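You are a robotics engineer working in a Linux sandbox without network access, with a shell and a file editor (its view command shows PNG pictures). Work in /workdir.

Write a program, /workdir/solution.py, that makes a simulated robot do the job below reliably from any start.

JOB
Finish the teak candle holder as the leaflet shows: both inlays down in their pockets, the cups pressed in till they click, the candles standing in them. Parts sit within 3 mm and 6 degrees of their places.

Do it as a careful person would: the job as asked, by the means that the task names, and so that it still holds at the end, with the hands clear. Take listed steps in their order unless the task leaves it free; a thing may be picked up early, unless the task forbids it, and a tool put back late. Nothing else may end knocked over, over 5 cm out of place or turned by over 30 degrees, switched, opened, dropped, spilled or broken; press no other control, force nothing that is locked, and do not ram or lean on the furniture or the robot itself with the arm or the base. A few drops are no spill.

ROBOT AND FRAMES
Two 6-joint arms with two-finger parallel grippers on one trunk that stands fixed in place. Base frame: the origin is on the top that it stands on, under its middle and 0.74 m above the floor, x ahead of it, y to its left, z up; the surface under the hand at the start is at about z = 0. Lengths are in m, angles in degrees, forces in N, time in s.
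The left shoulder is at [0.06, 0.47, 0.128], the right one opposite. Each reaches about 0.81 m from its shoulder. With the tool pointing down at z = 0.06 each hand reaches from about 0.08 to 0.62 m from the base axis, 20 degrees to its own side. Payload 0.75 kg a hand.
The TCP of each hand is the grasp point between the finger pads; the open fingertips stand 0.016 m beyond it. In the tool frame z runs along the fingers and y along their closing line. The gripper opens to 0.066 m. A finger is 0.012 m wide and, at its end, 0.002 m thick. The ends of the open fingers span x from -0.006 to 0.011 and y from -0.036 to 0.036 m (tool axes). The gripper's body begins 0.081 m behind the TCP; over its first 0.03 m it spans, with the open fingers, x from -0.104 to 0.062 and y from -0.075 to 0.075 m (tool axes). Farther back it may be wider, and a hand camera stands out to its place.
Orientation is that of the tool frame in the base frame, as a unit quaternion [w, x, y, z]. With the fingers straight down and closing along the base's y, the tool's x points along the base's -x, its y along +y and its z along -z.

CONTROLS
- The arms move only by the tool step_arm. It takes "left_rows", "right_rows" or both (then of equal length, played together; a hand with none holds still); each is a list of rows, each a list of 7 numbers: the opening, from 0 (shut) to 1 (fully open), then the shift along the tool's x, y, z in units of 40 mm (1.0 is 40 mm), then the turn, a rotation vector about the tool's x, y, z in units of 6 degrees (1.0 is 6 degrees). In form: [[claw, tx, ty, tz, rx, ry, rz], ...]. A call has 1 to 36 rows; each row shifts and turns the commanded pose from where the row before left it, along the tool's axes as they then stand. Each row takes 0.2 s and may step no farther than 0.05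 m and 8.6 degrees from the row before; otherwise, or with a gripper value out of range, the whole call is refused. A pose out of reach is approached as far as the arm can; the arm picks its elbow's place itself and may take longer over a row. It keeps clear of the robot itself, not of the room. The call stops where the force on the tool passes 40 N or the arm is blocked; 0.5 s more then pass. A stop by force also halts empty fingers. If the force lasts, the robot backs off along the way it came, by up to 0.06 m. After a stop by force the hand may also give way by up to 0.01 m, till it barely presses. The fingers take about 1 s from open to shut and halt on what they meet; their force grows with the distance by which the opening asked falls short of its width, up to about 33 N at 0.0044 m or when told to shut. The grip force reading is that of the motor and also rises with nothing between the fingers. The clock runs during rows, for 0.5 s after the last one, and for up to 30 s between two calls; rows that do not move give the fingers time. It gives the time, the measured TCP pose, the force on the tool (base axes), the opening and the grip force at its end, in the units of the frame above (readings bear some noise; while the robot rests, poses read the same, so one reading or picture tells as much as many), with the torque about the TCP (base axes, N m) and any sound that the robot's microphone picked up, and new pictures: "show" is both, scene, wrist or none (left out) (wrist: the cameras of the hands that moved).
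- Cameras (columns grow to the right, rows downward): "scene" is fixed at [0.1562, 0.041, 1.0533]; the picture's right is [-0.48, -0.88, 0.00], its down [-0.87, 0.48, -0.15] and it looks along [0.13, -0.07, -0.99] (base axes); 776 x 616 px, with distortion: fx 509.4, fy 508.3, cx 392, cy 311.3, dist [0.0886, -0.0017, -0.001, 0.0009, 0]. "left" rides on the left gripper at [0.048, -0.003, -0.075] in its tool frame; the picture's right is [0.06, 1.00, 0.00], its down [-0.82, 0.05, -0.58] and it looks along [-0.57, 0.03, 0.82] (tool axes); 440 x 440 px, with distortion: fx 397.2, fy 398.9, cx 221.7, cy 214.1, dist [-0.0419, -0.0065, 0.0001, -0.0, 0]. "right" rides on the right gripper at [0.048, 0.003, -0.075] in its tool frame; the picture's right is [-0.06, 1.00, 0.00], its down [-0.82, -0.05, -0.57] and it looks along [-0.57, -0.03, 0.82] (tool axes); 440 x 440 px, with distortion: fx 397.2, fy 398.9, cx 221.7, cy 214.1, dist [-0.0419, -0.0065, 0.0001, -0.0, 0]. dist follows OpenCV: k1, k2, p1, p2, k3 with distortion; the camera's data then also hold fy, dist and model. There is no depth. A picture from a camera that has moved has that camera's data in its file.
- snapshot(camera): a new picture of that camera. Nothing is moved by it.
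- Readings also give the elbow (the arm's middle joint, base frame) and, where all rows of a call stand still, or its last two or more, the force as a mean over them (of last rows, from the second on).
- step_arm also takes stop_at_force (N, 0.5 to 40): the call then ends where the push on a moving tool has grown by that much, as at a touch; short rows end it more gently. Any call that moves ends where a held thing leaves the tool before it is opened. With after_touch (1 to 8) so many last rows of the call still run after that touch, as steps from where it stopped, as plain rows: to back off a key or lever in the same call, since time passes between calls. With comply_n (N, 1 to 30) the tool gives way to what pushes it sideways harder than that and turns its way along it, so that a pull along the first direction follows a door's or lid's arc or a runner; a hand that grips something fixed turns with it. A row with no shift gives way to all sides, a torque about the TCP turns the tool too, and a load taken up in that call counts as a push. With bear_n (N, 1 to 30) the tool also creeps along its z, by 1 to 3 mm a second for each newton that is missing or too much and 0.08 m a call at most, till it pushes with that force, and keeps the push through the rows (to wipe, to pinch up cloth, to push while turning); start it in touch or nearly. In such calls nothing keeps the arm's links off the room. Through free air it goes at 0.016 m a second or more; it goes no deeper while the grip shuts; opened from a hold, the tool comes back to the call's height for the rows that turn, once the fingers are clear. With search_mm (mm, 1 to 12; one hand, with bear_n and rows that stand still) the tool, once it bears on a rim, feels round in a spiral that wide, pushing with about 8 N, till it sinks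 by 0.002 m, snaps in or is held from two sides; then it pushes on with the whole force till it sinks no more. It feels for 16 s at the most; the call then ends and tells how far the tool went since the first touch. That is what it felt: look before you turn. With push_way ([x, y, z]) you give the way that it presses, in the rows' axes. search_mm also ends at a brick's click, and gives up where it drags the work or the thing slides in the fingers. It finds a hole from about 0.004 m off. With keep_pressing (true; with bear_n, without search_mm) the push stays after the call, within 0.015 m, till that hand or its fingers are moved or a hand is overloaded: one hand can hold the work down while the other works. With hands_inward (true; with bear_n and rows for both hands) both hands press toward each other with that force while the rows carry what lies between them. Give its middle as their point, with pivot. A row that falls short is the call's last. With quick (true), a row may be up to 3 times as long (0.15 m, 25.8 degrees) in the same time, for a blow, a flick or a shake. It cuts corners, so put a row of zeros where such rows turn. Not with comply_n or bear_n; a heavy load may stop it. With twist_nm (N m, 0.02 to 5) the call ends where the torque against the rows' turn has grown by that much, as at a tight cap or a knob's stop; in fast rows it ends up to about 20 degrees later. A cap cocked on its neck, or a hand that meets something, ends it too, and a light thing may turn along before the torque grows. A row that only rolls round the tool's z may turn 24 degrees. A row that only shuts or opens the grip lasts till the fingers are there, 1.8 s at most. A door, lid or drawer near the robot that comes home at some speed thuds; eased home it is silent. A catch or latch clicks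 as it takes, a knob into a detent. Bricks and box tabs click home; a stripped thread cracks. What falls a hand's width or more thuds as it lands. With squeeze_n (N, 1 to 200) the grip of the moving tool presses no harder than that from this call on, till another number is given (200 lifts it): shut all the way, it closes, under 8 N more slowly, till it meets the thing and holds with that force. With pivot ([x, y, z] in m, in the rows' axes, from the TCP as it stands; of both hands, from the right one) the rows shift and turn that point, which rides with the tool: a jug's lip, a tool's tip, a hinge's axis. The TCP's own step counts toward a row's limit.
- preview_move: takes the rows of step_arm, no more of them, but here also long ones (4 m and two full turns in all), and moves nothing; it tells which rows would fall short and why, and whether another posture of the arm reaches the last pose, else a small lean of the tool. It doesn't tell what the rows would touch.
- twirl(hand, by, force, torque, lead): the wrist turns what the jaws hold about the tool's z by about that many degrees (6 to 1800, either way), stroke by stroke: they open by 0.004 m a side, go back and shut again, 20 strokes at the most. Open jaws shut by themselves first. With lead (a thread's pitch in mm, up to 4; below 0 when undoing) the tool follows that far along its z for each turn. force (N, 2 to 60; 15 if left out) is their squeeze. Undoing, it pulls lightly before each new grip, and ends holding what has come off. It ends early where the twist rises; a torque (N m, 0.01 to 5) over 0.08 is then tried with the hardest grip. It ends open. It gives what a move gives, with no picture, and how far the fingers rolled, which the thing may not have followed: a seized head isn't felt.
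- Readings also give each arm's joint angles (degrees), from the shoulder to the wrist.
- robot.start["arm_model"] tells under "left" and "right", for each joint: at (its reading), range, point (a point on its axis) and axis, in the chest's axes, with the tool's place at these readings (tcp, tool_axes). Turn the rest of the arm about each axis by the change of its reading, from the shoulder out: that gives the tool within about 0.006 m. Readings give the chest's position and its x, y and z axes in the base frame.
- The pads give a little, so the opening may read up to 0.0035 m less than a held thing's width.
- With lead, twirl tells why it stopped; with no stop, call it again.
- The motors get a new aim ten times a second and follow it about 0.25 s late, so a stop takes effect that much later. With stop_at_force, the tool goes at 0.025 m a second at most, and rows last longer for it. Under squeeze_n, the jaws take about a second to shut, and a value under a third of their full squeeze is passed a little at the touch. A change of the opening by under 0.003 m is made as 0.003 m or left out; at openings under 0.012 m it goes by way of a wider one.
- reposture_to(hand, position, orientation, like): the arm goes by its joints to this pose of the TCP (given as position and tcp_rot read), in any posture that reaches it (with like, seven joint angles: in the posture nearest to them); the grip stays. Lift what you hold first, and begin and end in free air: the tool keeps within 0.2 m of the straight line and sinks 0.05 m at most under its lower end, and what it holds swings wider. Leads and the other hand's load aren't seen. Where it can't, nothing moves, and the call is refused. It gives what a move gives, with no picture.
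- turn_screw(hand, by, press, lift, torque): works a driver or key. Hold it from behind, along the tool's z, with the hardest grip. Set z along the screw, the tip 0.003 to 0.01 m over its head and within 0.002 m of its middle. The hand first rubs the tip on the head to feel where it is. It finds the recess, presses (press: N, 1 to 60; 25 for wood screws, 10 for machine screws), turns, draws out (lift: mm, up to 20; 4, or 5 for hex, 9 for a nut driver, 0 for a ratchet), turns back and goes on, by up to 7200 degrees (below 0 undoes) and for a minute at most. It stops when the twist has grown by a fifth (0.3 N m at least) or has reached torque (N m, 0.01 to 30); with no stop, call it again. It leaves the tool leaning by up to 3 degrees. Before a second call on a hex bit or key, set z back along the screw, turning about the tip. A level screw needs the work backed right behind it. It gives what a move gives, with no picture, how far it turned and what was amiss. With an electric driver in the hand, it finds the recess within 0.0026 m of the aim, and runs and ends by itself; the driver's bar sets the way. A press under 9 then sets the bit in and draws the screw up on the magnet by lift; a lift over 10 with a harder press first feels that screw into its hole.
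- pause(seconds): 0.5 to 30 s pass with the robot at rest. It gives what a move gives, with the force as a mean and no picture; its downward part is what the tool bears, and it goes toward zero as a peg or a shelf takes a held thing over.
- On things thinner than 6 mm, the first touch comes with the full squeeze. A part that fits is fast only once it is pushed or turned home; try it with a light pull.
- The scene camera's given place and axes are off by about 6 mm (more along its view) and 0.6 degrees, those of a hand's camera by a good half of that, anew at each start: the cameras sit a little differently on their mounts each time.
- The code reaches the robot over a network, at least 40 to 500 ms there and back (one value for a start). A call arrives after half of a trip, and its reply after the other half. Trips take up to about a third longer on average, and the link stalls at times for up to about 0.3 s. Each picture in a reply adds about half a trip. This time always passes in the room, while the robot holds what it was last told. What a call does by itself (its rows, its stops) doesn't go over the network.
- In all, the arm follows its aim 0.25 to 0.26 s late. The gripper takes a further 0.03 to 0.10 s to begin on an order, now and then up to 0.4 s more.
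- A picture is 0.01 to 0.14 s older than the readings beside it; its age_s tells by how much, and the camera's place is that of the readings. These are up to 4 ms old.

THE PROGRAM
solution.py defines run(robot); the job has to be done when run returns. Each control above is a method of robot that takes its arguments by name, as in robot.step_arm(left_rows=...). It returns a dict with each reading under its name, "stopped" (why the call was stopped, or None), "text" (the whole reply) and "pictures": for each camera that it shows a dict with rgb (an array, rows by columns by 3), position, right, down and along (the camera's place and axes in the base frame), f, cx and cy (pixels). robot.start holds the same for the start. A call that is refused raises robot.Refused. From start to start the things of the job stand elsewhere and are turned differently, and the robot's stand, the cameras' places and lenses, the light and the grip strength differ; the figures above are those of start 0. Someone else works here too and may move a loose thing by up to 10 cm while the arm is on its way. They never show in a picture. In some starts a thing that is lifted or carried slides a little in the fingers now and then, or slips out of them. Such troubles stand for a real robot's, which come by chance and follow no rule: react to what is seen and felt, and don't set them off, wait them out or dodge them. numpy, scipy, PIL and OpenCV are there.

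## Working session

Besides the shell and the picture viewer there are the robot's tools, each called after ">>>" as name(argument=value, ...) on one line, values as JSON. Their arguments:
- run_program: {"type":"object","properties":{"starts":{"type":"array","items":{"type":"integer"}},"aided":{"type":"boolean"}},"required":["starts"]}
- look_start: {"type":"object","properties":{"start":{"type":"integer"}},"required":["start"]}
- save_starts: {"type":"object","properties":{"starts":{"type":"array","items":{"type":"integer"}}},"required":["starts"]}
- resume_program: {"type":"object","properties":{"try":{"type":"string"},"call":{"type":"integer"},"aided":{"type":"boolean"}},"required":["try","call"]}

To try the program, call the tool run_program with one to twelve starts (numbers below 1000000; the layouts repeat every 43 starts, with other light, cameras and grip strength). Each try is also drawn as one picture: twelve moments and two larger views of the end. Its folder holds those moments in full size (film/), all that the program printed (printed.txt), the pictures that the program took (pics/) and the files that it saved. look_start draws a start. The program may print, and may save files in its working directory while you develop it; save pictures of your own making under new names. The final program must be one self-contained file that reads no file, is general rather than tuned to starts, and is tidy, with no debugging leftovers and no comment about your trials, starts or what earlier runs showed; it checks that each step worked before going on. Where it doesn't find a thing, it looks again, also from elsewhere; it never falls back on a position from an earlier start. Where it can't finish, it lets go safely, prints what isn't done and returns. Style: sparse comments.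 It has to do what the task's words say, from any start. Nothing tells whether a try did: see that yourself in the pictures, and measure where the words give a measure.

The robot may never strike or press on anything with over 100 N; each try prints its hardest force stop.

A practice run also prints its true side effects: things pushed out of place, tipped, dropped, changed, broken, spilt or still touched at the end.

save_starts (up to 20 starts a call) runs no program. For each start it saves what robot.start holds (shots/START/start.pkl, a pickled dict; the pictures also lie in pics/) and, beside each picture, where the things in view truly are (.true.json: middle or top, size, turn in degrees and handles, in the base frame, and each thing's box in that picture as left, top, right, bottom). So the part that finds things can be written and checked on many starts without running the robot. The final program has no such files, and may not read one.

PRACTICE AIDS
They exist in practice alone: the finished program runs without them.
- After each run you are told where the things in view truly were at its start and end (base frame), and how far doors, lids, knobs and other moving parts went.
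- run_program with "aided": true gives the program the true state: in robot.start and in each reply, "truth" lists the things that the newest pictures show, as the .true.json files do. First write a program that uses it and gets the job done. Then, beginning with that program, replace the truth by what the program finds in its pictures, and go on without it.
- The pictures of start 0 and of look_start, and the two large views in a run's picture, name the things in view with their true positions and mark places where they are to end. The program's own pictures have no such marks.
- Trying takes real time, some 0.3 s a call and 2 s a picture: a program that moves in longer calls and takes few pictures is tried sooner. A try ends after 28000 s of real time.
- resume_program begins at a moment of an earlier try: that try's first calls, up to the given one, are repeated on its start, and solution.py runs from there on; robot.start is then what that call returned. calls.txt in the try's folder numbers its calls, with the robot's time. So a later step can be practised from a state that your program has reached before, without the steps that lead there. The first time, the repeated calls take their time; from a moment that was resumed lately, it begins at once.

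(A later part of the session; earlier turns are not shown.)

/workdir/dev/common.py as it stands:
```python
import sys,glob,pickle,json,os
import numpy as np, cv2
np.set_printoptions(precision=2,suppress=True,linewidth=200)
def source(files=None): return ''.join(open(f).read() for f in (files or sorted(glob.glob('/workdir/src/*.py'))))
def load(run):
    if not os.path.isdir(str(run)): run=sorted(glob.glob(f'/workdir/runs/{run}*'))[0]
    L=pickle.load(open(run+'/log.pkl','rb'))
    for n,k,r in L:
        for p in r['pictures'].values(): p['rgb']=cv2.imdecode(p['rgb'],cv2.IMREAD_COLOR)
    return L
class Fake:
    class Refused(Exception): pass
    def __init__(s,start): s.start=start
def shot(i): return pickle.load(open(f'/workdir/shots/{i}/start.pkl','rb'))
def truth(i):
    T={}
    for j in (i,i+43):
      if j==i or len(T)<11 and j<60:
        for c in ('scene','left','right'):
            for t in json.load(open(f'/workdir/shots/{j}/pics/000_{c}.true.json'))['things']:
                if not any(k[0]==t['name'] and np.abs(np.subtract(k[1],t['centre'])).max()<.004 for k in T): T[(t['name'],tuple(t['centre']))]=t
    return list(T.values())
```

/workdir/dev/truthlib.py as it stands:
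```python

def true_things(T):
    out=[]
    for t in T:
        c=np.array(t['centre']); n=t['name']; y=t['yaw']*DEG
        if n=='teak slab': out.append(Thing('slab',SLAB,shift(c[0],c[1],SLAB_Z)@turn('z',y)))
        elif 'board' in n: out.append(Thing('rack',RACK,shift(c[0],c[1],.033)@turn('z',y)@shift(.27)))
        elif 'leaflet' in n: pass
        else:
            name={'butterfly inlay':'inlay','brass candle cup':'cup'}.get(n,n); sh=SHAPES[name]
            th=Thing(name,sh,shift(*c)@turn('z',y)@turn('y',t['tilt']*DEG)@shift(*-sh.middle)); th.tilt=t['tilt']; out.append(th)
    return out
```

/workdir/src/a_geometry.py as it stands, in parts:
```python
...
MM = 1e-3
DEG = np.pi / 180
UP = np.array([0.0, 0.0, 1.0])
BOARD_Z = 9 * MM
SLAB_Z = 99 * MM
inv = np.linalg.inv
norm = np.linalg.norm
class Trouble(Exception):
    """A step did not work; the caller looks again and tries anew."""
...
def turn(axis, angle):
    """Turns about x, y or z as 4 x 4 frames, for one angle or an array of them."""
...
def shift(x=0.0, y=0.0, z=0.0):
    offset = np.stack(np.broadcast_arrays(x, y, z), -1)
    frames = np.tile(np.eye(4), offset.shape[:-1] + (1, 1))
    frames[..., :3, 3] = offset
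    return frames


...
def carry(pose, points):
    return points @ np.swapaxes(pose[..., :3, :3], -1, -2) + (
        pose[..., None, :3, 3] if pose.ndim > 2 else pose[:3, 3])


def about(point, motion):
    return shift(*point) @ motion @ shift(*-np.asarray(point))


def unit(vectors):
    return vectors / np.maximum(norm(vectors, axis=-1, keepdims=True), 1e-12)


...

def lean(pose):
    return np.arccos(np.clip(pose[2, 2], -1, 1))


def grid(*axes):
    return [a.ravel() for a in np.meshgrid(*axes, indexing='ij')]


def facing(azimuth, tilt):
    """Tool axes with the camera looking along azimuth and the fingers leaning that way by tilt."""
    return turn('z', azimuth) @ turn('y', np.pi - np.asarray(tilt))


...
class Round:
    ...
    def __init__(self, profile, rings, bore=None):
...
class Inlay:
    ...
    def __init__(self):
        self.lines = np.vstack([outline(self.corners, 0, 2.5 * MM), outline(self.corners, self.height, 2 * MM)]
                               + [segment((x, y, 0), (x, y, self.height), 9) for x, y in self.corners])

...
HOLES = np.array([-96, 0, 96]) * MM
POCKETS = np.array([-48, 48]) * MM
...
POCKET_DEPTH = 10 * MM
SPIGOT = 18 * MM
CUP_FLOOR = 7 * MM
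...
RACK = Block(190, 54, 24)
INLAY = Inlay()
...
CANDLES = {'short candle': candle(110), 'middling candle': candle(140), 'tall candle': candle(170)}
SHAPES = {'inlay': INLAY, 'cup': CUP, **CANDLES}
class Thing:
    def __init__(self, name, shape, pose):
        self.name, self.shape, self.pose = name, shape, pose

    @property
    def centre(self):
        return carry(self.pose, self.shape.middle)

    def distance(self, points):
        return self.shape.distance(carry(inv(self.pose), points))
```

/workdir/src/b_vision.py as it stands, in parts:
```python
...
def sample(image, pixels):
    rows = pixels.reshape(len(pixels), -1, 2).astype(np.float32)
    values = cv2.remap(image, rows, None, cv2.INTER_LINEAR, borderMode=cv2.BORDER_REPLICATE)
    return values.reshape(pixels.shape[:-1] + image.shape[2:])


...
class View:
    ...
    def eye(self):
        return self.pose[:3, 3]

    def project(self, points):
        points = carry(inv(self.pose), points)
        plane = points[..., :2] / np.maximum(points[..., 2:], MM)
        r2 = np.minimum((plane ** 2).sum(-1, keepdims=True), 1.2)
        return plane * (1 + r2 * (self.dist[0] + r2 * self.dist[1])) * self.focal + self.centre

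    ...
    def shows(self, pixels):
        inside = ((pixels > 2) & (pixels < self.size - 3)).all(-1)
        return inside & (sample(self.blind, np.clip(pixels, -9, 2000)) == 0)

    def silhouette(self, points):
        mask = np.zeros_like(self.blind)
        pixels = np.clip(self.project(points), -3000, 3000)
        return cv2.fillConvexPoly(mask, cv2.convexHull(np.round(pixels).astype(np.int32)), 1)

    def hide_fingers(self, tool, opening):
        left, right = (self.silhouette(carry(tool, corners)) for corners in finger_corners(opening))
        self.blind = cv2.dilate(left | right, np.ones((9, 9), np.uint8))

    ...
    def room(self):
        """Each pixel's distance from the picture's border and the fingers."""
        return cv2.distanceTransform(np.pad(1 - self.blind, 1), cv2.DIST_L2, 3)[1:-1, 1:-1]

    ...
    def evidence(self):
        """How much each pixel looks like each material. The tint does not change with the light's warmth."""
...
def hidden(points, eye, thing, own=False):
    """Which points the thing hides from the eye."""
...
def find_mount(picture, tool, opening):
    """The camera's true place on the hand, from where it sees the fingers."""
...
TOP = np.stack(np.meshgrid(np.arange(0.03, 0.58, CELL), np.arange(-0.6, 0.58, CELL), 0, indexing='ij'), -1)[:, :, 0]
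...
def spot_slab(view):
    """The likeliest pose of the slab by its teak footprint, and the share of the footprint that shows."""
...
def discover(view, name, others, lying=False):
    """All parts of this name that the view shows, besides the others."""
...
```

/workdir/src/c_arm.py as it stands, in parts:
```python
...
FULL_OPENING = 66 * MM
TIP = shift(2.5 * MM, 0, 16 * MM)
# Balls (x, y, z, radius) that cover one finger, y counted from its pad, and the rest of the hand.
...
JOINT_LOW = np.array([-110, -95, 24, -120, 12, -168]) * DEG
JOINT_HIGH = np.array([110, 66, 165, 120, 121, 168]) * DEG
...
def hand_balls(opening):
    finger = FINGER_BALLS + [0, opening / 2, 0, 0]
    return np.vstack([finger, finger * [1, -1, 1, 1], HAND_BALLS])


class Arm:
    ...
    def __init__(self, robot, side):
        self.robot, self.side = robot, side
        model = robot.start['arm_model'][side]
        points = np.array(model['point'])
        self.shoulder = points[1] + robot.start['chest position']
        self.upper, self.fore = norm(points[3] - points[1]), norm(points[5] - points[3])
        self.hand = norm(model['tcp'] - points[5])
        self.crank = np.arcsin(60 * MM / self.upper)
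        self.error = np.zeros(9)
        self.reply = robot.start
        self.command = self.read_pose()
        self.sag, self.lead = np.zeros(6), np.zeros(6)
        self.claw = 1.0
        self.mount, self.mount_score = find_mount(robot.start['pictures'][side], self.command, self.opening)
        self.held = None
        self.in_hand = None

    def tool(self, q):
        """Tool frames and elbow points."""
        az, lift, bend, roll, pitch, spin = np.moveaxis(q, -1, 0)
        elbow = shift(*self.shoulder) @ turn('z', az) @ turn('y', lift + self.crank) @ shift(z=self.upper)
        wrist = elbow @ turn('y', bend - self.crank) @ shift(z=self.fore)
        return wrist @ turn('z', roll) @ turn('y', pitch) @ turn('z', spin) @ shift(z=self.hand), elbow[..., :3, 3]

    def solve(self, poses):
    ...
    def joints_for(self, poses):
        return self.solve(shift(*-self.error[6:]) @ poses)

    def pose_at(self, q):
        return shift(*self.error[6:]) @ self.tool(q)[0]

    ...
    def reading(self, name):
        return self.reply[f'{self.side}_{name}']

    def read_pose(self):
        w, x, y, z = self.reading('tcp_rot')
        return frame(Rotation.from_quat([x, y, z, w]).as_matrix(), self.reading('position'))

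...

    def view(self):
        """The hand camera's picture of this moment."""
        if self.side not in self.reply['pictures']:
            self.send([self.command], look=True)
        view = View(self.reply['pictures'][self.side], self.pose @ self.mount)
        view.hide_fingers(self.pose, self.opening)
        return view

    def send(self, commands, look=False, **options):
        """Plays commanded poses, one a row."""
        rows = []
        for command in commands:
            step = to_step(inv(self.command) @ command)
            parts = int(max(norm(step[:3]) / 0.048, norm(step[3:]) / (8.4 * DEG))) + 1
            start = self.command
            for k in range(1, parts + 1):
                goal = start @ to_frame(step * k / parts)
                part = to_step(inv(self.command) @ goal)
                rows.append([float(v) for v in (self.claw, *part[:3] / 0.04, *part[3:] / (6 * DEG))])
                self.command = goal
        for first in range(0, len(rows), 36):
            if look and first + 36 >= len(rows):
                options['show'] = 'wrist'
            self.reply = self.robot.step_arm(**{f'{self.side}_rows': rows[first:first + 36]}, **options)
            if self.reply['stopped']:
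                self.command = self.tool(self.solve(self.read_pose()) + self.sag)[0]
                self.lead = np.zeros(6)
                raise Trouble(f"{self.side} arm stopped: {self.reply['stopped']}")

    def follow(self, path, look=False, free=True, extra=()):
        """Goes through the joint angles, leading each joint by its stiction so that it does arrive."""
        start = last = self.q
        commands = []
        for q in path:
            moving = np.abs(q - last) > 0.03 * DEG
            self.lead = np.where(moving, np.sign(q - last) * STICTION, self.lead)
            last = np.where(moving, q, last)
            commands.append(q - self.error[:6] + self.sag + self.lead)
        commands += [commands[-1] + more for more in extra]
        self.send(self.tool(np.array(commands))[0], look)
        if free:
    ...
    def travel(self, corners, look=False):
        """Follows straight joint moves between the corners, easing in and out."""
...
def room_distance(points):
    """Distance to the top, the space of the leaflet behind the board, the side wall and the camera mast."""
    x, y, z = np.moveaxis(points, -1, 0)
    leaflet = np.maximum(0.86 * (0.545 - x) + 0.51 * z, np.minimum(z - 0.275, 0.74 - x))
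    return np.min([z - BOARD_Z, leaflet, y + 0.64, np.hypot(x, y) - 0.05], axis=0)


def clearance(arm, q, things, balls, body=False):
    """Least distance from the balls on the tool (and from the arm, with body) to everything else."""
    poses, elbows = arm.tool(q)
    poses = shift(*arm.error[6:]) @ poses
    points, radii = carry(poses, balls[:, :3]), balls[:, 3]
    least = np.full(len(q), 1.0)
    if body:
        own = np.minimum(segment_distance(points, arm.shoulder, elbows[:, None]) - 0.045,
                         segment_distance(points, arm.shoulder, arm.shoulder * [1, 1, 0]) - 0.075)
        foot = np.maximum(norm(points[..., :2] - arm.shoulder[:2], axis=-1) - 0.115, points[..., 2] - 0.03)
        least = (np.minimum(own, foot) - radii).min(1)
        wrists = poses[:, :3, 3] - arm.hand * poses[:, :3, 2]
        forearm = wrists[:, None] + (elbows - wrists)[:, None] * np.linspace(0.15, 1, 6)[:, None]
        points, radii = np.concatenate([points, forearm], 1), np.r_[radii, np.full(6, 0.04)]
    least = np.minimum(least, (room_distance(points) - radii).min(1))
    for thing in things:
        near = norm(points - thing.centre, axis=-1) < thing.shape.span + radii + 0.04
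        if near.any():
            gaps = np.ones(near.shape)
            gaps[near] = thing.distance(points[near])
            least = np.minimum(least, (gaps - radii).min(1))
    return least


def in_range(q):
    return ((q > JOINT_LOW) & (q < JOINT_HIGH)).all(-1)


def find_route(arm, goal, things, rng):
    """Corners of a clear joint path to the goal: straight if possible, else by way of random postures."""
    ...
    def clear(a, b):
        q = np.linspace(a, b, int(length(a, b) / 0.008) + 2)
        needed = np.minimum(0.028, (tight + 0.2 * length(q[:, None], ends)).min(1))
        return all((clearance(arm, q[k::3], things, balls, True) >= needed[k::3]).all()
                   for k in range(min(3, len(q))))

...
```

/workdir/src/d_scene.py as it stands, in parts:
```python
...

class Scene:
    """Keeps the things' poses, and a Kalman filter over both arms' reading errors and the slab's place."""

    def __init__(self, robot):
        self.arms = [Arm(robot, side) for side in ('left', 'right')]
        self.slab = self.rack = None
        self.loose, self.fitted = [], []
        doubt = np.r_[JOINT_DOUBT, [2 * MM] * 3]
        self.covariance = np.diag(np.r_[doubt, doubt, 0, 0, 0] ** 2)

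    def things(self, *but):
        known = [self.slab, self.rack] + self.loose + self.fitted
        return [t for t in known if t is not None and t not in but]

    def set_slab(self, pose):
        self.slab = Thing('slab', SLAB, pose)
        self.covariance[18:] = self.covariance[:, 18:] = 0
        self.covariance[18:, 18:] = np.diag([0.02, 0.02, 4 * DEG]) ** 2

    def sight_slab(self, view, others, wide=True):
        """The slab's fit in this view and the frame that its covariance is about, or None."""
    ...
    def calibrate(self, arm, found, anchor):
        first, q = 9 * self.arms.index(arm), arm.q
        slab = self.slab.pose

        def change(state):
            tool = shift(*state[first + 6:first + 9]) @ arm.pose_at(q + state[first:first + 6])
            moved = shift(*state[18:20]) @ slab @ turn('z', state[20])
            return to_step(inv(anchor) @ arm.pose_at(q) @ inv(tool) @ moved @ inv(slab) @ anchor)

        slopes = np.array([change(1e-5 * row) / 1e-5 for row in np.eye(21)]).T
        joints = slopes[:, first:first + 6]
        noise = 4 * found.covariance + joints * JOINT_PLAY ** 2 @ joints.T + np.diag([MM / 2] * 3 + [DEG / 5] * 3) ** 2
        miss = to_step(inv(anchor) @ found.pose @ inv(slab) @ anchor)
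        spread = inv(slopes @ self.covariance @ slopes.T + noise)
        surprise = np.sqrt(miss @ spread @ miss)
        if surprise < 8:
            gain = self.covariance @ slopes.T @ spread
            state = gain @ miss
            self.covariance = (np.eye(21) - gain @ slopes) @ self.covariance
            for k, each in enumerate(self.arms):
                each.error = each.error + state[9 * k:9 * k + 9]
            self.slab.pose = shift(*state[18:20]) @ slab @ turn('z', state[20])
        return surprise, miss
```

View /workdir/pics/z.png

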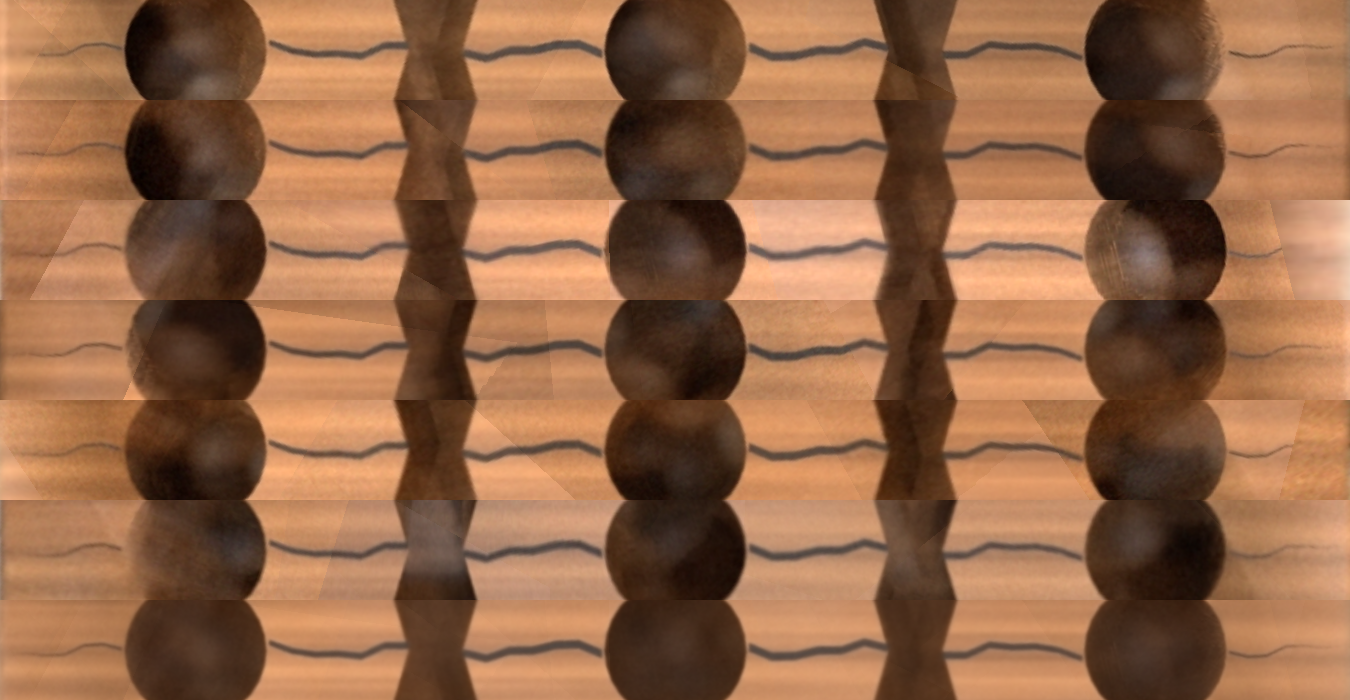

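```bash
cd /workdir
python3 - <<'E'
p='/workdir/src/a_geometry.py'; s=open(p).read()
s=s.replace('''    def __init__(self, name, shape, pose):
        self.name, self.shape, self.pose = name, shape, pose
''','''    def __init__(self, name, shape, pose):
        self.name, self.shape, self.pose = name, shape, pose
        self.rank = 0.0
        self.seat = None
''')
s=s.replace("def lean(pose):\n    return np.arccos(np.clip(pose[2, 2], -1, 1))","def lean(pose):\n    return np.arccos(np.clip(pose[..., 2, 2], -1, 1))")
open(p,'w').write(s)
p='/workdir/src/c_arm.py'; s=open(p).read()
s=s.replace("TIP = shift(2.5 * MM, 0, 16 * MM)","TIP = shift(3 * MM, 0, 15.7 * MM)")
s=s.replace("return np.min([z - BOARD_Z, leaflet,","return np.min([z, leaflet,")
s=s.replace("        least = (np.minimum(own, foot) - radii).min(1)\n","        parked = 0.38 + arm.sign * points[..., 1]\n        least = (np.min([own, foot, parked], axis=0) - radii).min(1)\n")
s=s.replace("        self.robot, self.side = robot, side\n","        self.robot, self.side, self.sign = robot, side, 1 if side == 'left' else -1\n")
s=s.replace("needed = np.minimum(0.028,","needed = np.minimum(0.03,")
s=s.replace('''            if self.reply['stopped']:
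                self.command = self.tool(self.solve(self.read_pose()) + self.sag)[0]
                self.lead = np.zeros(6)
                raise Trouble(f"{self.side} arm stopped: {self.reply['stopped']}")
''','''            if self.reply['stopped']:
                reason = self.reply['stopped']
                self.take_over()
                raise Trouble(f'the {self.side} arm was stopped: {reason}')

    def take_over(self):
        """Sets the commanded pose anew after a stop has left it unknown."""
        self.command = self.tool(self.solve(self.read_pose()) + self.sag)[0]
        self.lead = np.zeros(6)
        x, y, z, w = Rotation.from_matrix(self.command[:3, :3]).as_quat().tolist()
        try:
            self.reply = self.robot.reposture_to(hand=self.side, position=self.command[:3, 3].tolist(),
                                                 orientation=[w, x, y, z], like=self.reading('joint angles'))
        except self.robot.Refused:
            pass
''')
s=s.replace("self.mount, self.mount_score = find_mount(","self.mount, _ = find_mount(")
s=s.replace('''    def view(self):''','''    @property
    def load(self):
        """The held part as a list of things."""
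        return [] if self.held is None else [Thing(self.held.name, self.held.shape, self.pose @ self.in_hand)]

    def view(self):''')
open(p,'w').write(s)

p='/workdir/src/d_scene.py'; s=open(p).read()
s=s.replace('''

class Scene:''','''PLACES = TOP[16:-18:7, 30:-28:7].reshape(-1, 3)
SOUGHT_AT = {'slab': [0.05, SLAB_Z], 'part': [0.025], 'candle': [0.03, 0.17]}


def kind_of(name):
    return 'candle' if name in CANDLES else 'slab' if name == 'slab' else 'part'


def bump(centre, width):
    return np.exp(-0.5 * (norm((PLACES - centre)[:, :2], axis=1) / width) ** 2)


def canonical(thing):
    """Of the poses that look alike, the one with the top up and, for a turned part, with a level y axis."""
    pose, axis = thing.pose, thing.pose[:3, 2]
    if thing.shape is INLAY:
        outward = np.array([-1, 0, 0]) if thing.centre[0] < 0.2 else np.array([0, thing.centre[1], 0])
        flipped = axis[2] < -0.5 or (axis[2] < 0.5 and axis @ outward < 0)
        return pose @ about(INLAY.middle, turn('y', np.pi)) if flipped else pose
    return shift(*pose[:3, 3]) @ turn('z', np.arctan2(axis[1], axis[0])) @ turn('y', lean(pose))


class Scene:''')
s=s.replace('''        self.covariance = np.diag(np.r_[doubt, doubt, 0, 0, 0] ** 2)
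''','''        self.covariance = np.diag(np.r_[doubt, doubt, 0, 0, 0] ** 2)
        self.rng = np.random.default_rng(0)
        self.outstanding = {'short candle': 1, 'cup': 3, 'inlay': 2, 'middling candle': 1, 'tall candle': 1}
        self.unseen = {'slab': bump([0.34, 0, 0], 0.15), 'part': 0.1 + (PLACES[:, 1] > -0.2),
                       'candle': 0.05 + bump([0.36, -0.3, 0], 0.1)}
        self.stations = [self.list_stations(arm) for arm in self.arms]
        self.parked = set()
''')
s=s.replace('''            self.slab.pose = shift(*state[18:20]) @ slab @ turn('z', state[20])
        return surprise, miss
''','''            self.place_slab(shift(*state[18:20]) @ slab @ turn('z', state[20]))
        return surprise < 8

    def place_slab(self, pose):
        self.slab.pose = pose
        for thing in self.things():
            if thing.seat is not None:
                thing.pose = pose @ thing.seat

    def go(self, arm, q, look=False):
        """Takes the arm to these joint angles, with the other one out of the way."""
        for other in self.arms:
            if other is not arm:
                self.park(other)
        self.parked.discard(arm)
        arm.travel(find_route(arm, q, self.things(), self.rng), look)

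    def park(self, arm):
        if arm not in self.parked:
            q = arm.joints_for(shift(0.25, 0.48 * arm.sign, 0.27) @ facing(0, 0))
            arm.travel(find_route(arm, q, self.things(), self.rng))
            self.parked.add(arm)

    def look(self, arm, names=None):
        """Takes in the hand camera's picture: the slab first, then the loose parts."""
        view = arm.view()
        if self.slab is None:
            self.find_slab(view)
        if self.slab is not None:
            sighting = self.sight_slab(view, self.things(self.slab) + arm.load)
            if sighting and self.calibrate(arm, *sighting):
                arm.sightings += sighting[0].count / 300
                view = arm.view()
            if arm.sightings >= 0.6:
                self.take_stock(view, self.outstanding if names is None else names)
        return view

    def find_slab(self, view):
        pose, share = spot_slab(view)
        self.unseen['slab'] *= np.where(self.covered(view, np.eye(4)[None], 'slab')[0], 0.2, 1)
        if share > 0.15:
            self.unseen['slab'] += share * bump(pose[:3, 3], 0.07)
        if share > 0.66:
            self.set_slab(pose if pose[1, 0] < 0 else pose @ turn('z', np.pi))
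            sighting = self.sight_slab(view, [])
            if sighting is None or sighting[0].score < 0.6:
                self.slab = None

    def take_stock(self, view, names):
        for name in names:
            if not self.outstanding[name]:
                continue
            known = [t for t in self.loose if t.name == name]
            others = self.things(*known)
            found = discover(view, name, others)
            if name in CANDLES and not found and not known and self.rack is not None:
                found = discover(view, name, others, lying=True)
            for thing, merit in found:
                thing.pose, thing.rank = canonical(thing), merit - norm(thing.centre - view.eye)
                twins = [t for t in known if name in CANDLES or norm(t.centre - thing.centre) < 0.027]
                if all(thing.rank > t.rank - 0.05 for t in twins):
                    self.loose = [t for t in self.loose if t not in twins] + [thing]
            for thing in known:
                if thing in self.loose and name not in CANDLES and self.is_gone(view, thing):
                    self.lose(thing)
        if names is self.outstanding:
            for kind in ('part', 'candle'):
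                self.unseen[kind] *= np.where(self.covered(view, np.eye(4)[None], kind)[0], 0.15, 1)
        candles = [t for t in self.loose if t.name in CANDLES and lean(t.pose) < 10 * DEG]
        if len(candles) == 3:
            feet = np.array([t.pose[:3, 3] for t in candles])
            along = np.linalg.svd(feet - feet.mean(0))[2][0]
            pose = shift(*feet.mean(0)[:2], BOARD_Z + 2 * RACK.half[2]) @ turn('z', np.arctan2(along[1], along[0]))
            self.rack = Thing('rack', RACK, pose)

    def is_gone(self, view, thing):
        pixel, distance = view.project(thing.centre[None]), norm(thing.centre - view.eye)
        if distance > min(0.45, 1.7 * view.eye[2]) or not view.shows(pixel)[0]:
            return False
        around = view.silhouette(thing.centre + 1.5 * (carry(thing.pose, thing.shape.hull) - thing.centre)) > 0
        return (view.room[around].min() > 1 and (view.evidence[thing.name][around] > 0.5).mean() < 0.04
                and not any(hidden(thing.centre[None], view.eye, other)[0] for other in self.things(thing)))

    def lose(self, thing):
        """Forgets a part and marks its surroundings for a new search."""
        self.loose = [t for t in self.loose if t is not thing]
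        kind = kind_of(thing.name)
        self.unseen[kind] = np.maximum(self.unseen[kind], 0.05 + 3 * bump(thing.centre, 0.08))

    def covered(self, view, motions, kind):
        """For the view moved by each motion, the places that it shows well."""
        good = np.ones((len(motions), len(PLACES)), bool)
        eyes = carry(motions, view.eye[None])
        for z in SOUGHT_AT[kind]:
            points = PLACES + z * UP
            pixels = np.clip(view.project(carry(inv(motions), points)), -9, 2000)
            distance = norm(points - eyes, axis=-1)
            good &= sample(view.room, pixels) > 0.022 * view.focal[0] / distance
            good &= distance < np.minimum(0.5, 1.7 * (eyes[..., 2] - z) + z)
            if kind == 'candle':
                good &= norm((points - eyes)[..., :2], axis=-1) > 0.07
            if kind != 'slab' and self.slab is not None and z < SLAB_Z:
                crossing = points + (eyes - points) * (SLAB_Z - z) / (eyes[..., 2:] - z)
                good &= self.slab.distance((points + crossing) / 2) > 0.015
                good &= self.slab.distance(crossing) > 0.015
        return good

    @staticmethod
    def list_stations(arm):
        x, y, azimuth, tilt = grid([0.14, 0.22, 0.3, 0.38], np.arange(-0.08, 0.45, 0.085) * arm.sign,
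                                   np.arange(-150, 151, 30) * DEG, np.array([-26, -10, 8]) * DEG)
        q = arm.joints_for(shift(x, y, 0.27) @ facing(azimuth, tilt))
        return q[in_range(q)]

    def search(self, kind, done, arms=None, views=14):
        """Looks from one station after another, where most of what is still unseen will show."""
        for _ in range(views):
            if done():
                return True
            options = []
            for arm, q in zip(self.arms, self.stations):
                if arms and arm not in arms:
                    continue
                shown = self.covered(arm.template, arm.pose_at(q), kind) @ self.unseen[kind]
                effort = 0.06 * np.abs(q - arm.q).max(1) + 0.1 * (arm in self.parked)
                worth = shown / self.unseen[kind].sum() / (1 + 2 * effort)
                for k in np.argsort(-worth)[:25]:
                    if clearance(arm, q[k][None], self.things(), hand_balls(FULL_OPENING), True)[0] > 0.025:
                        options.append((worth[k], arm, k))
                        break
            _, arm, k = max(options, key=lambda option: option[0])
            index = self.arms.index(arm)
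            q = self.stations[index][k]
            self.stations[index] = np.delete(self.stations[index], k, 0)
            self.go(arm, q, look=True)
            self.look(arm)
        return done()

    def find(self, name, count=1):
        if not self.search(kind_of(name), lambda: sum(t.name == name for t in self.loose) >= count):
            raise Trouble(f'no {name} found')

    def survey(self):
        """Finds the slab, gauges both arms against it, and then finds the parts."""
        for arm in self.arms[::-1] + self.arms[1:]:
            if not arm.sightings:
                self.look(arm)
        if not self.search('slab', lambda: self.slab is not None):
            raise Trouble('no slab found')
        for arm in self.arms[::-1]:
            def gauged():
                self.unseen['slab'] = 1e-3 + bump(self.slab.centre, 0.06)
                return arm.sightings > 1.5

            self.search('slab', gauged, [arm], views=4)
        for name, count in self.outstanding.items():
            self.search(kind_of(name), lambda: sum(t.name == name for t in self.loose) >= count, views=6)
''')
open(p,'w').write(s)
p='/workdir/src/c_arm.py'; s=open(p).read()
s=s.replace('''        self.held = None
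        self.in_hand = None
''','''        self.template = View(robot.start['pictures'][side], self.mount)
        self.template.hide_fingers(np.eye(4), FULL_OPENING)
        self.held = self.in_hand = None
        self.sightings = 0.0
''')
open(p,'w').write(s)
E
cat > src/e_plan.py <<'E'


# ---------------------------------------------------------------- choosing grasps

HOVER = 50 * MM
NO_WAY = 1e3
Move = namedtuple('Move', 'cost arm thing grasp goal release final')


def grasps(name):
    """Tool frames in the part's frame, by kind of grasp and by copy under its symmetry; and each kind's cost."""
    if name in CANDLES:
        length = SHAPES[name].height
        tilt, height = grid(np.arange(-75, 61, 7.5) * DEG, np.arange(length - 44 * MM, 48 * MM, -18 * MM))
        cost = np.minimum((tilt / (20 * DEG)) ** 2, 1.5) + (length - 44 * MM - height) / 0.05
        tips = shift(z=height) @ facing(0, tilt)
    else:
        tilt = np.arange(-55, 56, 5) * DEG
        lowest = POCKET_DEPTH + 3 * MM if name == 'inlay' else 24 * MM
        cost = (tilt / (35 * DEG)) ** 2
        tips = shift(z=lowest + 4.5 * MM * np.abs(np.sin(tilt))) @ facing(0, tilt)
    copies = turn('z', np.arange(0, 360, 180 if name == 'inlay' else 15) * DEG)
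    return copies @ (tips @ inv(TIP))[:, None], cost


def posture_cost(arm, tools, things):
    """How awkward these tool poses are for the arm."""
    q = arm.joints_for(tools.reshape(-1, 4, 4))
    cost = np.full(len(q), NO_WAY)
    good = ((q > JOINT_LOW + 4 * DEG) & (q < JOINT_HIGH - 4 * DEG)).all(1)
    if good.any():
        q = q[good]
        balls = hand_balls(FULL_OPENING)
        near_tips = balls[:, 2] > 0
        tips, rest = clearance(arm, q, things, balls[near_tips]), clearance(arm, q, things, balls[~near_tips], True)
        cost[good] = (np.where((tips > 1 * MM) & (rest > 6 * MM), 0, NO_WAY) + np.maximum(0, 1 - rest / 0.018) * 2
                      + np.maximum(0, 1 - (q[:, 2] - JOINT_LOW[2]) / (25 * DEG))
                      + np.maximum(0, 1 - q[:, 4] / (35 * DEG)) + 0.1 * np.abs(q[:, 3]) + 0.08 * np.abs(q[:, 5]))
    return cost.reshape(tools.shape[:-2])


def pick_cost(arm, tools, things, lift):
    cost = 12 * np.maximum(0, np.abs(tools[..., 2, 1]) - 0.1) ** 2 + 0.6 * (1 + tools[..., 2, 2])
    cost = cost + posture_cost(arm, tools, things)
    for other in (tools @ shift(z=-HOVER), shift(z=lift) @ tools):
        able = cost < NO_WAY
        cost[able] += 0.3 * posture_cost(arm, other[able], things)
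    return np.where(cost > 0.29 * NO_WAY, NO_WAY, cost)


def sight_cost(arm, in_hand):
    """How badly the camera sees the foot of a part that is held so."""
    foot, axis = in_hand[..., :3, 3], in_hand[..., :3, 2]
    slant = np.arccos((unit(arm.mount[:3, 3] - foot) * axis).sum(-1))
    row = arm.template.project(foot)[..., 1]
    return (np.maximum(0, 1 - slant / (11 * DEG)) * 6 + np.maximum(0, slant / (55 * DEG) - 1) * 5
            + np.maximum(0, 45 - row) / 8)


def lift_of(name):
    return 45 * MM if name in CANDLES else 35 * MM


def free_spots(scene, thing):
    """Upright poses in which the part can be set down for a new grasp."""
    if thing.name in CANDLES:
        cups = [t for t in scene.fitted if t.name == 'cup']
        empty = [c for c in cups if all(norm((t.centre - c.centre)[:2]) > 0.02 for t in scene.things(*cups)
                                        if t.name in CANDLES)]
        return np.array([c.pose @ shift(z=CUP_FLOOR) for c in empty]).reshape(-1, 4, 4)
    x, y = grid(np.arange(0.235, 0.48, 0.04), np.arange(-0.24, 0.29, 0.04))
    points = np.c_[x, y, np.full(len(x), 0.025)]
    free = np.min([t.distance(points) for t in scene.things(thing)], axis=0) > 0.058
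    yaws = np.arange(0, 180, 20) * DEG if thing.name == 'inlay' else np.zeros(1)
    return (shift(x[free], y[free], BOARD_Z)[:, None] @ turn('z', yaws)).reshape(-1, 4, 4)


def plan_move(scene, things, goals):
    """The best next move of one of the things: to one of the goals, or else to a spot for a new grasp."""
    name = things[0].name
    frames, kind_cost = grasps(name)
    lift, moves = lift_of(name), []

    def handling(poses, thing):
        return [pick_cost(arm, poses[:, None, None] @ frames, scene.things(thing), lift) for arm in scene.arms]

    def offer(total, a, thing, pick, poses, place, final):
        m, k = np.unravel_index(total.argmin(), total.shape)
        moves.append(Move(total[m, k], scene.arms[a], thing, frames[k, pick[k].argmin()], poses[m],
                          frames[k, place[m, k].argmin()], m if final else None))

    seeing = [sight_cost(arm, inv(frames[:, 0])) for arm in scene.arms]
    for thing in things:
        picks = [cost[0] for cost in handling(thing.pose[None], thing)]
        places = handling(goals, thing)
        finish = [place.min(-1) + kind_cost + sight for place, sight in zip(places, seeing)]
        for a in range(2):
            offer(picks[a].min(-1) + finish[a], a, thing, picks[a], goals, places[a], True)
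        detour = 4.0 if name in CANDLES else 1.3
        spots = free_spots(scene, thing)
        if min(move.cost for move in moves) > detour + 0.9 and len(spots):
            downs = handling(spots, thing)
            onward = np.min([(down.min(-1) + end.min(0)).min(1) for down, end in zip(downs, finish)], axis=0)
            onward += detour + 2 * norm(spots[:, :3, 3] - thing.pose[:3, 3], axis=1)
            for a in range(2):
                care = kind_cost + seeing[a] if name in CANDLES else 0.2 * kind_cost
                total = picks[a].min(-1) + 0.5 * downs[a].min(-1) + care + onward[:, None]
                offer(total, a, thing, picks[a], spots, downs[a], False)
    best = min(moves, key=lambda move: move.cost)
    if best.cost >= NO_WAY / 2:
        raise Trouble(f'the {name} is out of reach')
    return best
E
cat > dev/t_plan.py <<'E'
import sys; sys.path.insert(0,'dev')
from common import *
exec(source()); exec(open('dev/truthlib.py').read())
import time
from multiprocessing import Pool
cv2.setNumThreads(1)
def job(i):
    sc=Scene(Fake(shot(i))); T=true_things(truth(i)); out='%2d '%i; t0=time.time()
    sl=[t for t in T if t.name=='slab']
    if not sl: return out+'no truth'
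    p=sl[0].pose; sc.set_slab(p if p[1,0]<0 else p@turn('z',np.pi)); sc.rack=([t for t in T if t.name=='rack']+[None])[0]; sc.loose=[t for t in T if t.name in SHAPES]
    for t in sc.loose: t.pose=canonical(t)
    jobs=[('inlay',[shift(x,0,-POCKET_DEPTH) for x in POCKETS]),('cup',[shift(x,0,-SPIGOT) for x in HOLES])]
    c=[(n,[shift(x,0,CUP_FLOOR-SPIGOT)]) for n,x in zip(CANDLES,HOLES)]; c.sort(key=lambda e:-norm((sc.slab.pose@e[1][0])[:3,3]-sc.arms[1].shoulder))
    for name,seats in jobs+c:
        out+='| '
        for _ in range(8):
            th=[t for t in sc.loose if t.name==name]
            if not seats: break
            if not th: out+='?'; break
            try: m=plan_move(sc,th,sc.slab.pose@np.array(seats))
            except Trouble as e: out+='XXX'; break
            tilt=np.degrees(np.arctan2((inv(m.grasp))[0,2],-inv(m.grasp)[2,2]))*-1
            out+='%s%+d%s%.1f '%(m.arm.side[0].upper(),round(tilt),':' if m.final is not None else '>',m.cost)
            m.thing.pose=m.goal
            if m.final is not None: sc.loose.remove(m.thing); sc.fitted.append(m.thing); seats.pop(m.final)
    return out+' %.0fs'%(time.time()-t0)
if __name__=='__main__':
    with Pool(2) as p: print('\n'.join(p.map(job,[int(a) for a in sys.argv[1:]] or range(43),1)))
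E
OMP_NUM_THREADS=1 python3 dev/t_plan.py
```

```text
 0 | L+10:0.5 L+30:2.0 | R+0:0.0 L+5:0.1 R+10:1.6 | R-15:3.3 | R+0:0.1 | R+0:0.1  2s
 1 | L+0>2.1 R+0:0.0 L-15>2.2 R+15:0.3 | L+15:0.5 R+30:0.9 L+0>2.1 R+0:0.0 | R-60:3.5 | R+7:1.0 | R+0:0.4  6s
 2 | L+15:0.6 R-10:1.5 | L+5:0.1 L+25:0.9 L-50>3.0 R+0:0.2 | R-60:3.6 | R+0:0.3 | R+0:0.4  4s
 3 | L+20:0.8 XXX| R+10:0.1 L+10:0.1 L+35:2.8 | R+7:1.3 | R+0:0.4 | R+0:0.8  5s
 4 | L+10:0.2 L+30:1.6 | L+0:0.0 L+20:0.5 L+0>2.5 R+10:0.5 | R-60:3.6 | R-52:2.5 | R+7:1.9  3s
 5 | L+15:0.8 L+0>2.0 R+5:0.3 | L+10:0.2 R+25:0.9 L+20:1.2 | R+7:1.3 | R+0:0.0 | R+0:0.0  3s
 6 | L+0>1.9 R+5:0.1 L+0>2.1 R+5:0.2 | R+10:0.2 L+20:2.0 L+0>2.2 R+15:0.3 | R+15:3.0 | R+0:0.2 | R+0:0.0  6s
 7 | R+25:0.9 L+55>3.8 R+0:0.1 | L+15:1.6 L+25:1.7 L+25:1.7 | R-60:3.7 | R-52:2.5 | R+0:0.4  3s
 8 | R+20:0.9 L+50>4.3 R+25:1.4 | R+30:1.2 R+35:2.1 L+0>2.5 R-10:0.4 | R-60:3.6 | R+0:0.1 | R+0:0.6  9s
 9 | L+20:1.0 L+15>2.5 R+10:0.5 | R+5:0.3 L+15:0.3 L+35:1.8 | R-60:3.6 | R-52:2.5 | R+7:1.6  3s
10 | R+20:0.7 L+30:1.8 | L+15:0.4 L+0>2.0 R+5:0.2 L+0>2.5 R+20:0.6 | R-60:3.6 | R+15:1.8 | R+7:1.3  8s
11 | L+0:0.2 L+10:1.4 | L+0:0.1 L+0:0.1 L+10:0.4 | R-60:3.5 | R-7:1.8 | R+0:0.5  2s
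12 | L+15:0.4 L+35:2.0 | L+5:0.0 L+25:0.9 L+0>1.8 R+0:0.2 | R+0:0.1 | R+0:0.0 | R+0:0.5  5s
13 | L+10:0.2 L+25:1.7 | L+0:0.1 R+5:0.4 L+0>2.1 R+0:0.2 | R-60:3.6 | R+0:0.8 | R+0:0.5  3s
14 | L+0:0.3 L-5:0.5 | L+0:0.1 L+0:0.2 L+5:0.3 | R-60:3.5 | R-52:2.5 | R+7:1.6  1s
15 | L+0>2.1 R+0:0.1 L+0>2.5 R+15:0.4 | R+15:0.5 R+30:1.2 L+0>2.3 R-5:0.2 | R-60:3.5 | R+0:0.1 | R+0:0.3  13s
16 | L+5:0.2 L+25:1.5 | L+0:0.0 L+15:0.6 R+0:1.7 | R-60:3.6 | R+0:0.4 | R+0:0.4  1s
17 | L+5:0.1 L+25:1.4 | L+0:0.0 L+15:0.3 L+55>2.9 R+0:0.2 | R-60:3.6 | R+7:1.0 | R+0:1.2  4s
18 | L+5:0.2 L+0:0.3 | L+0:0.1 L+0:0.1 L+5:0.2 | R-60:3.6 | R-52:2.5 | R-52:2.6  1s
19 | L+0>1.9 R+0:0.1 L+0>2.5 R+15:0.4 | L+35:1.8 L+0>1.9 R+5:0.1 L+0>2.2 R-5:0.1 | R+7:1.8 | R+0:0.2 | R+0:0.0  14s
20 | L-10:0.7 L+30:2.3 | L+5:0.2 L+20:1.0 L-25>2.9 R+10:0.2 | R-60:3.7 | R-52:2.5 | R+7:1.7  8s
21 | R+15:0.9 L+30:2.0 | L+15:0.5 L-5>2.0 R+5:0.2 L+0>1.8 R+5:0.2 | R+0:1.6 | R+0:0.0 | R+0:0.0  7s
22 | L+0:0.2 XXX| L+0:0.1 L+0:0.1 L+15:0.3 | R-52:2.6 | R-7:1.8 | R+7:0.4  3s
23 | L+0:0.2 L+0:0.3 | L+0:0.1 L+0:0.1 L+0:0.2 | R-60:3.6 | R-52:2.5 | R+15:2.1  1s
24 | L+15:0.6 R+30:1.7 | L+5:0.1 R+10:0.3 L+25:1.1 | R-60:3.6 | R-52:2.5 | R+7:1.7  1s
25 | L+10:0.4 L+30:3.1 | L+5:0.1 L+20:0.8 R+25:1.1 | R+7:1.4 | ?| R+7:1.0  2s
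26 | L+5:0.3 L+25:2.6 | L+0:0.0 L+15:0.4 L+40:2.4 | R-60:3.6 | R+15:1.5 | R+7:1.0  6s
27 | L+0>1.8 R+0:0.1 L+0>2.1 R+10:0.2 | R+30:1.0 L+20:1.4 L+15:1.5 | R-60:3.5 | R+7:0.9 | R+0:0.4  3s
28 | L+15:0.5 L+0>1.9 R+5:0.2 | L+10:0.1 L+30:1.2 L-35>3.8 R+20:0.8 | R+0:0.2 | R+0:0.0 | R+0:0.0  6s
29 | L+30:1.7 ?| R+10:0.1 L+20:0.4 R+25:0.7 | R+0:0.1 | R+0:0.0 | R+0:0.6  2s
30 | L+0:0.2 L+15:0.7 | L+0:0.1 L+5:0.2 R+20:0.6 | R-60:3.5 | R+7:0.6 | R+0:0.0  1s
31 | L+5:0.4 L+25:1.5 | L+0:0.1 R-5:0.2 L-10:2.7 | R-60:3.6 | R+0:0.5 | R+0:0.0  3s
32 | L+0:0.3 L-10:0.9 | L+0:0.1 L+5:0.3 L+15:1.1 | R-60:3.6 | R-52:2.5 | R+7:1.6  1s
33 | L+5:0.2 L+25:1.2 | L+0:0.1 L+10:0.4 L+35:1.6 | R-60:3.6 | R+7:0.9 | R+0:0.4  2s
34 | L+25:1.4 L+0>2.3 R+0:0.1 | R+0:0.0 R+10:0.3 L+35:2.2 | XXX| R+0:0.0 | R+0:0.3  3s
35 | L+10:0.4 L+30:1.9 | L+0:0.1 L+20:0.6 L+5>2.0 R+10:0.3 | R+0:0.1 | R+0:0.2 | R+0:0.0  4s
36 | L-10:0.7 L+25:2.0 | L+10:0.3 R+20:0.7 L+15:0.8 | R+7:1.0 | R+0:0.2 | R+0:0.0  2s
37 | L+20:1.0 L+30:2.6 | R+10:0.3 L+20:1.1 L+0>2.4 R+20:0.6 | R+15:2.9 | R+7:0.5 | R+0:0.2  5s
38 | L+5:0.2 L+20:1.0 | L+0:0.1 L+10:0.3 L+30:1.5 | R+15:2.2 | R+7:0.6 | R+0:0.0  1s
39 | R+0:1.0 L+0>2.0 R+0:0.2 | R+10:0.3 L+25:0.9 L+0>2.0 R+5:0.2 | R+0:1.3 | R+0:0.0 | R+0:0.0  6s
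40 | L+5:0.3 XXX| L+0:0.1 L+15:0.4 R+25:0.9 | R-60:3.5 | R+7:0.6 | R+0:0.1  3s
41 | L+0:0.3 L+20:1.0 | L+0:0.1 L+10:0.3 L+30:1.7 | R-60:3.5 | R+7:0.7 | R+0:0.0  1s
42 | L+0:0.2 L-45>3.2 L+15:0.4 | L+0:0.1 L+5:0.1 L+35:2.4 | R-52:2.6 | R-52:2.5 | R-52:2.5  4s
```

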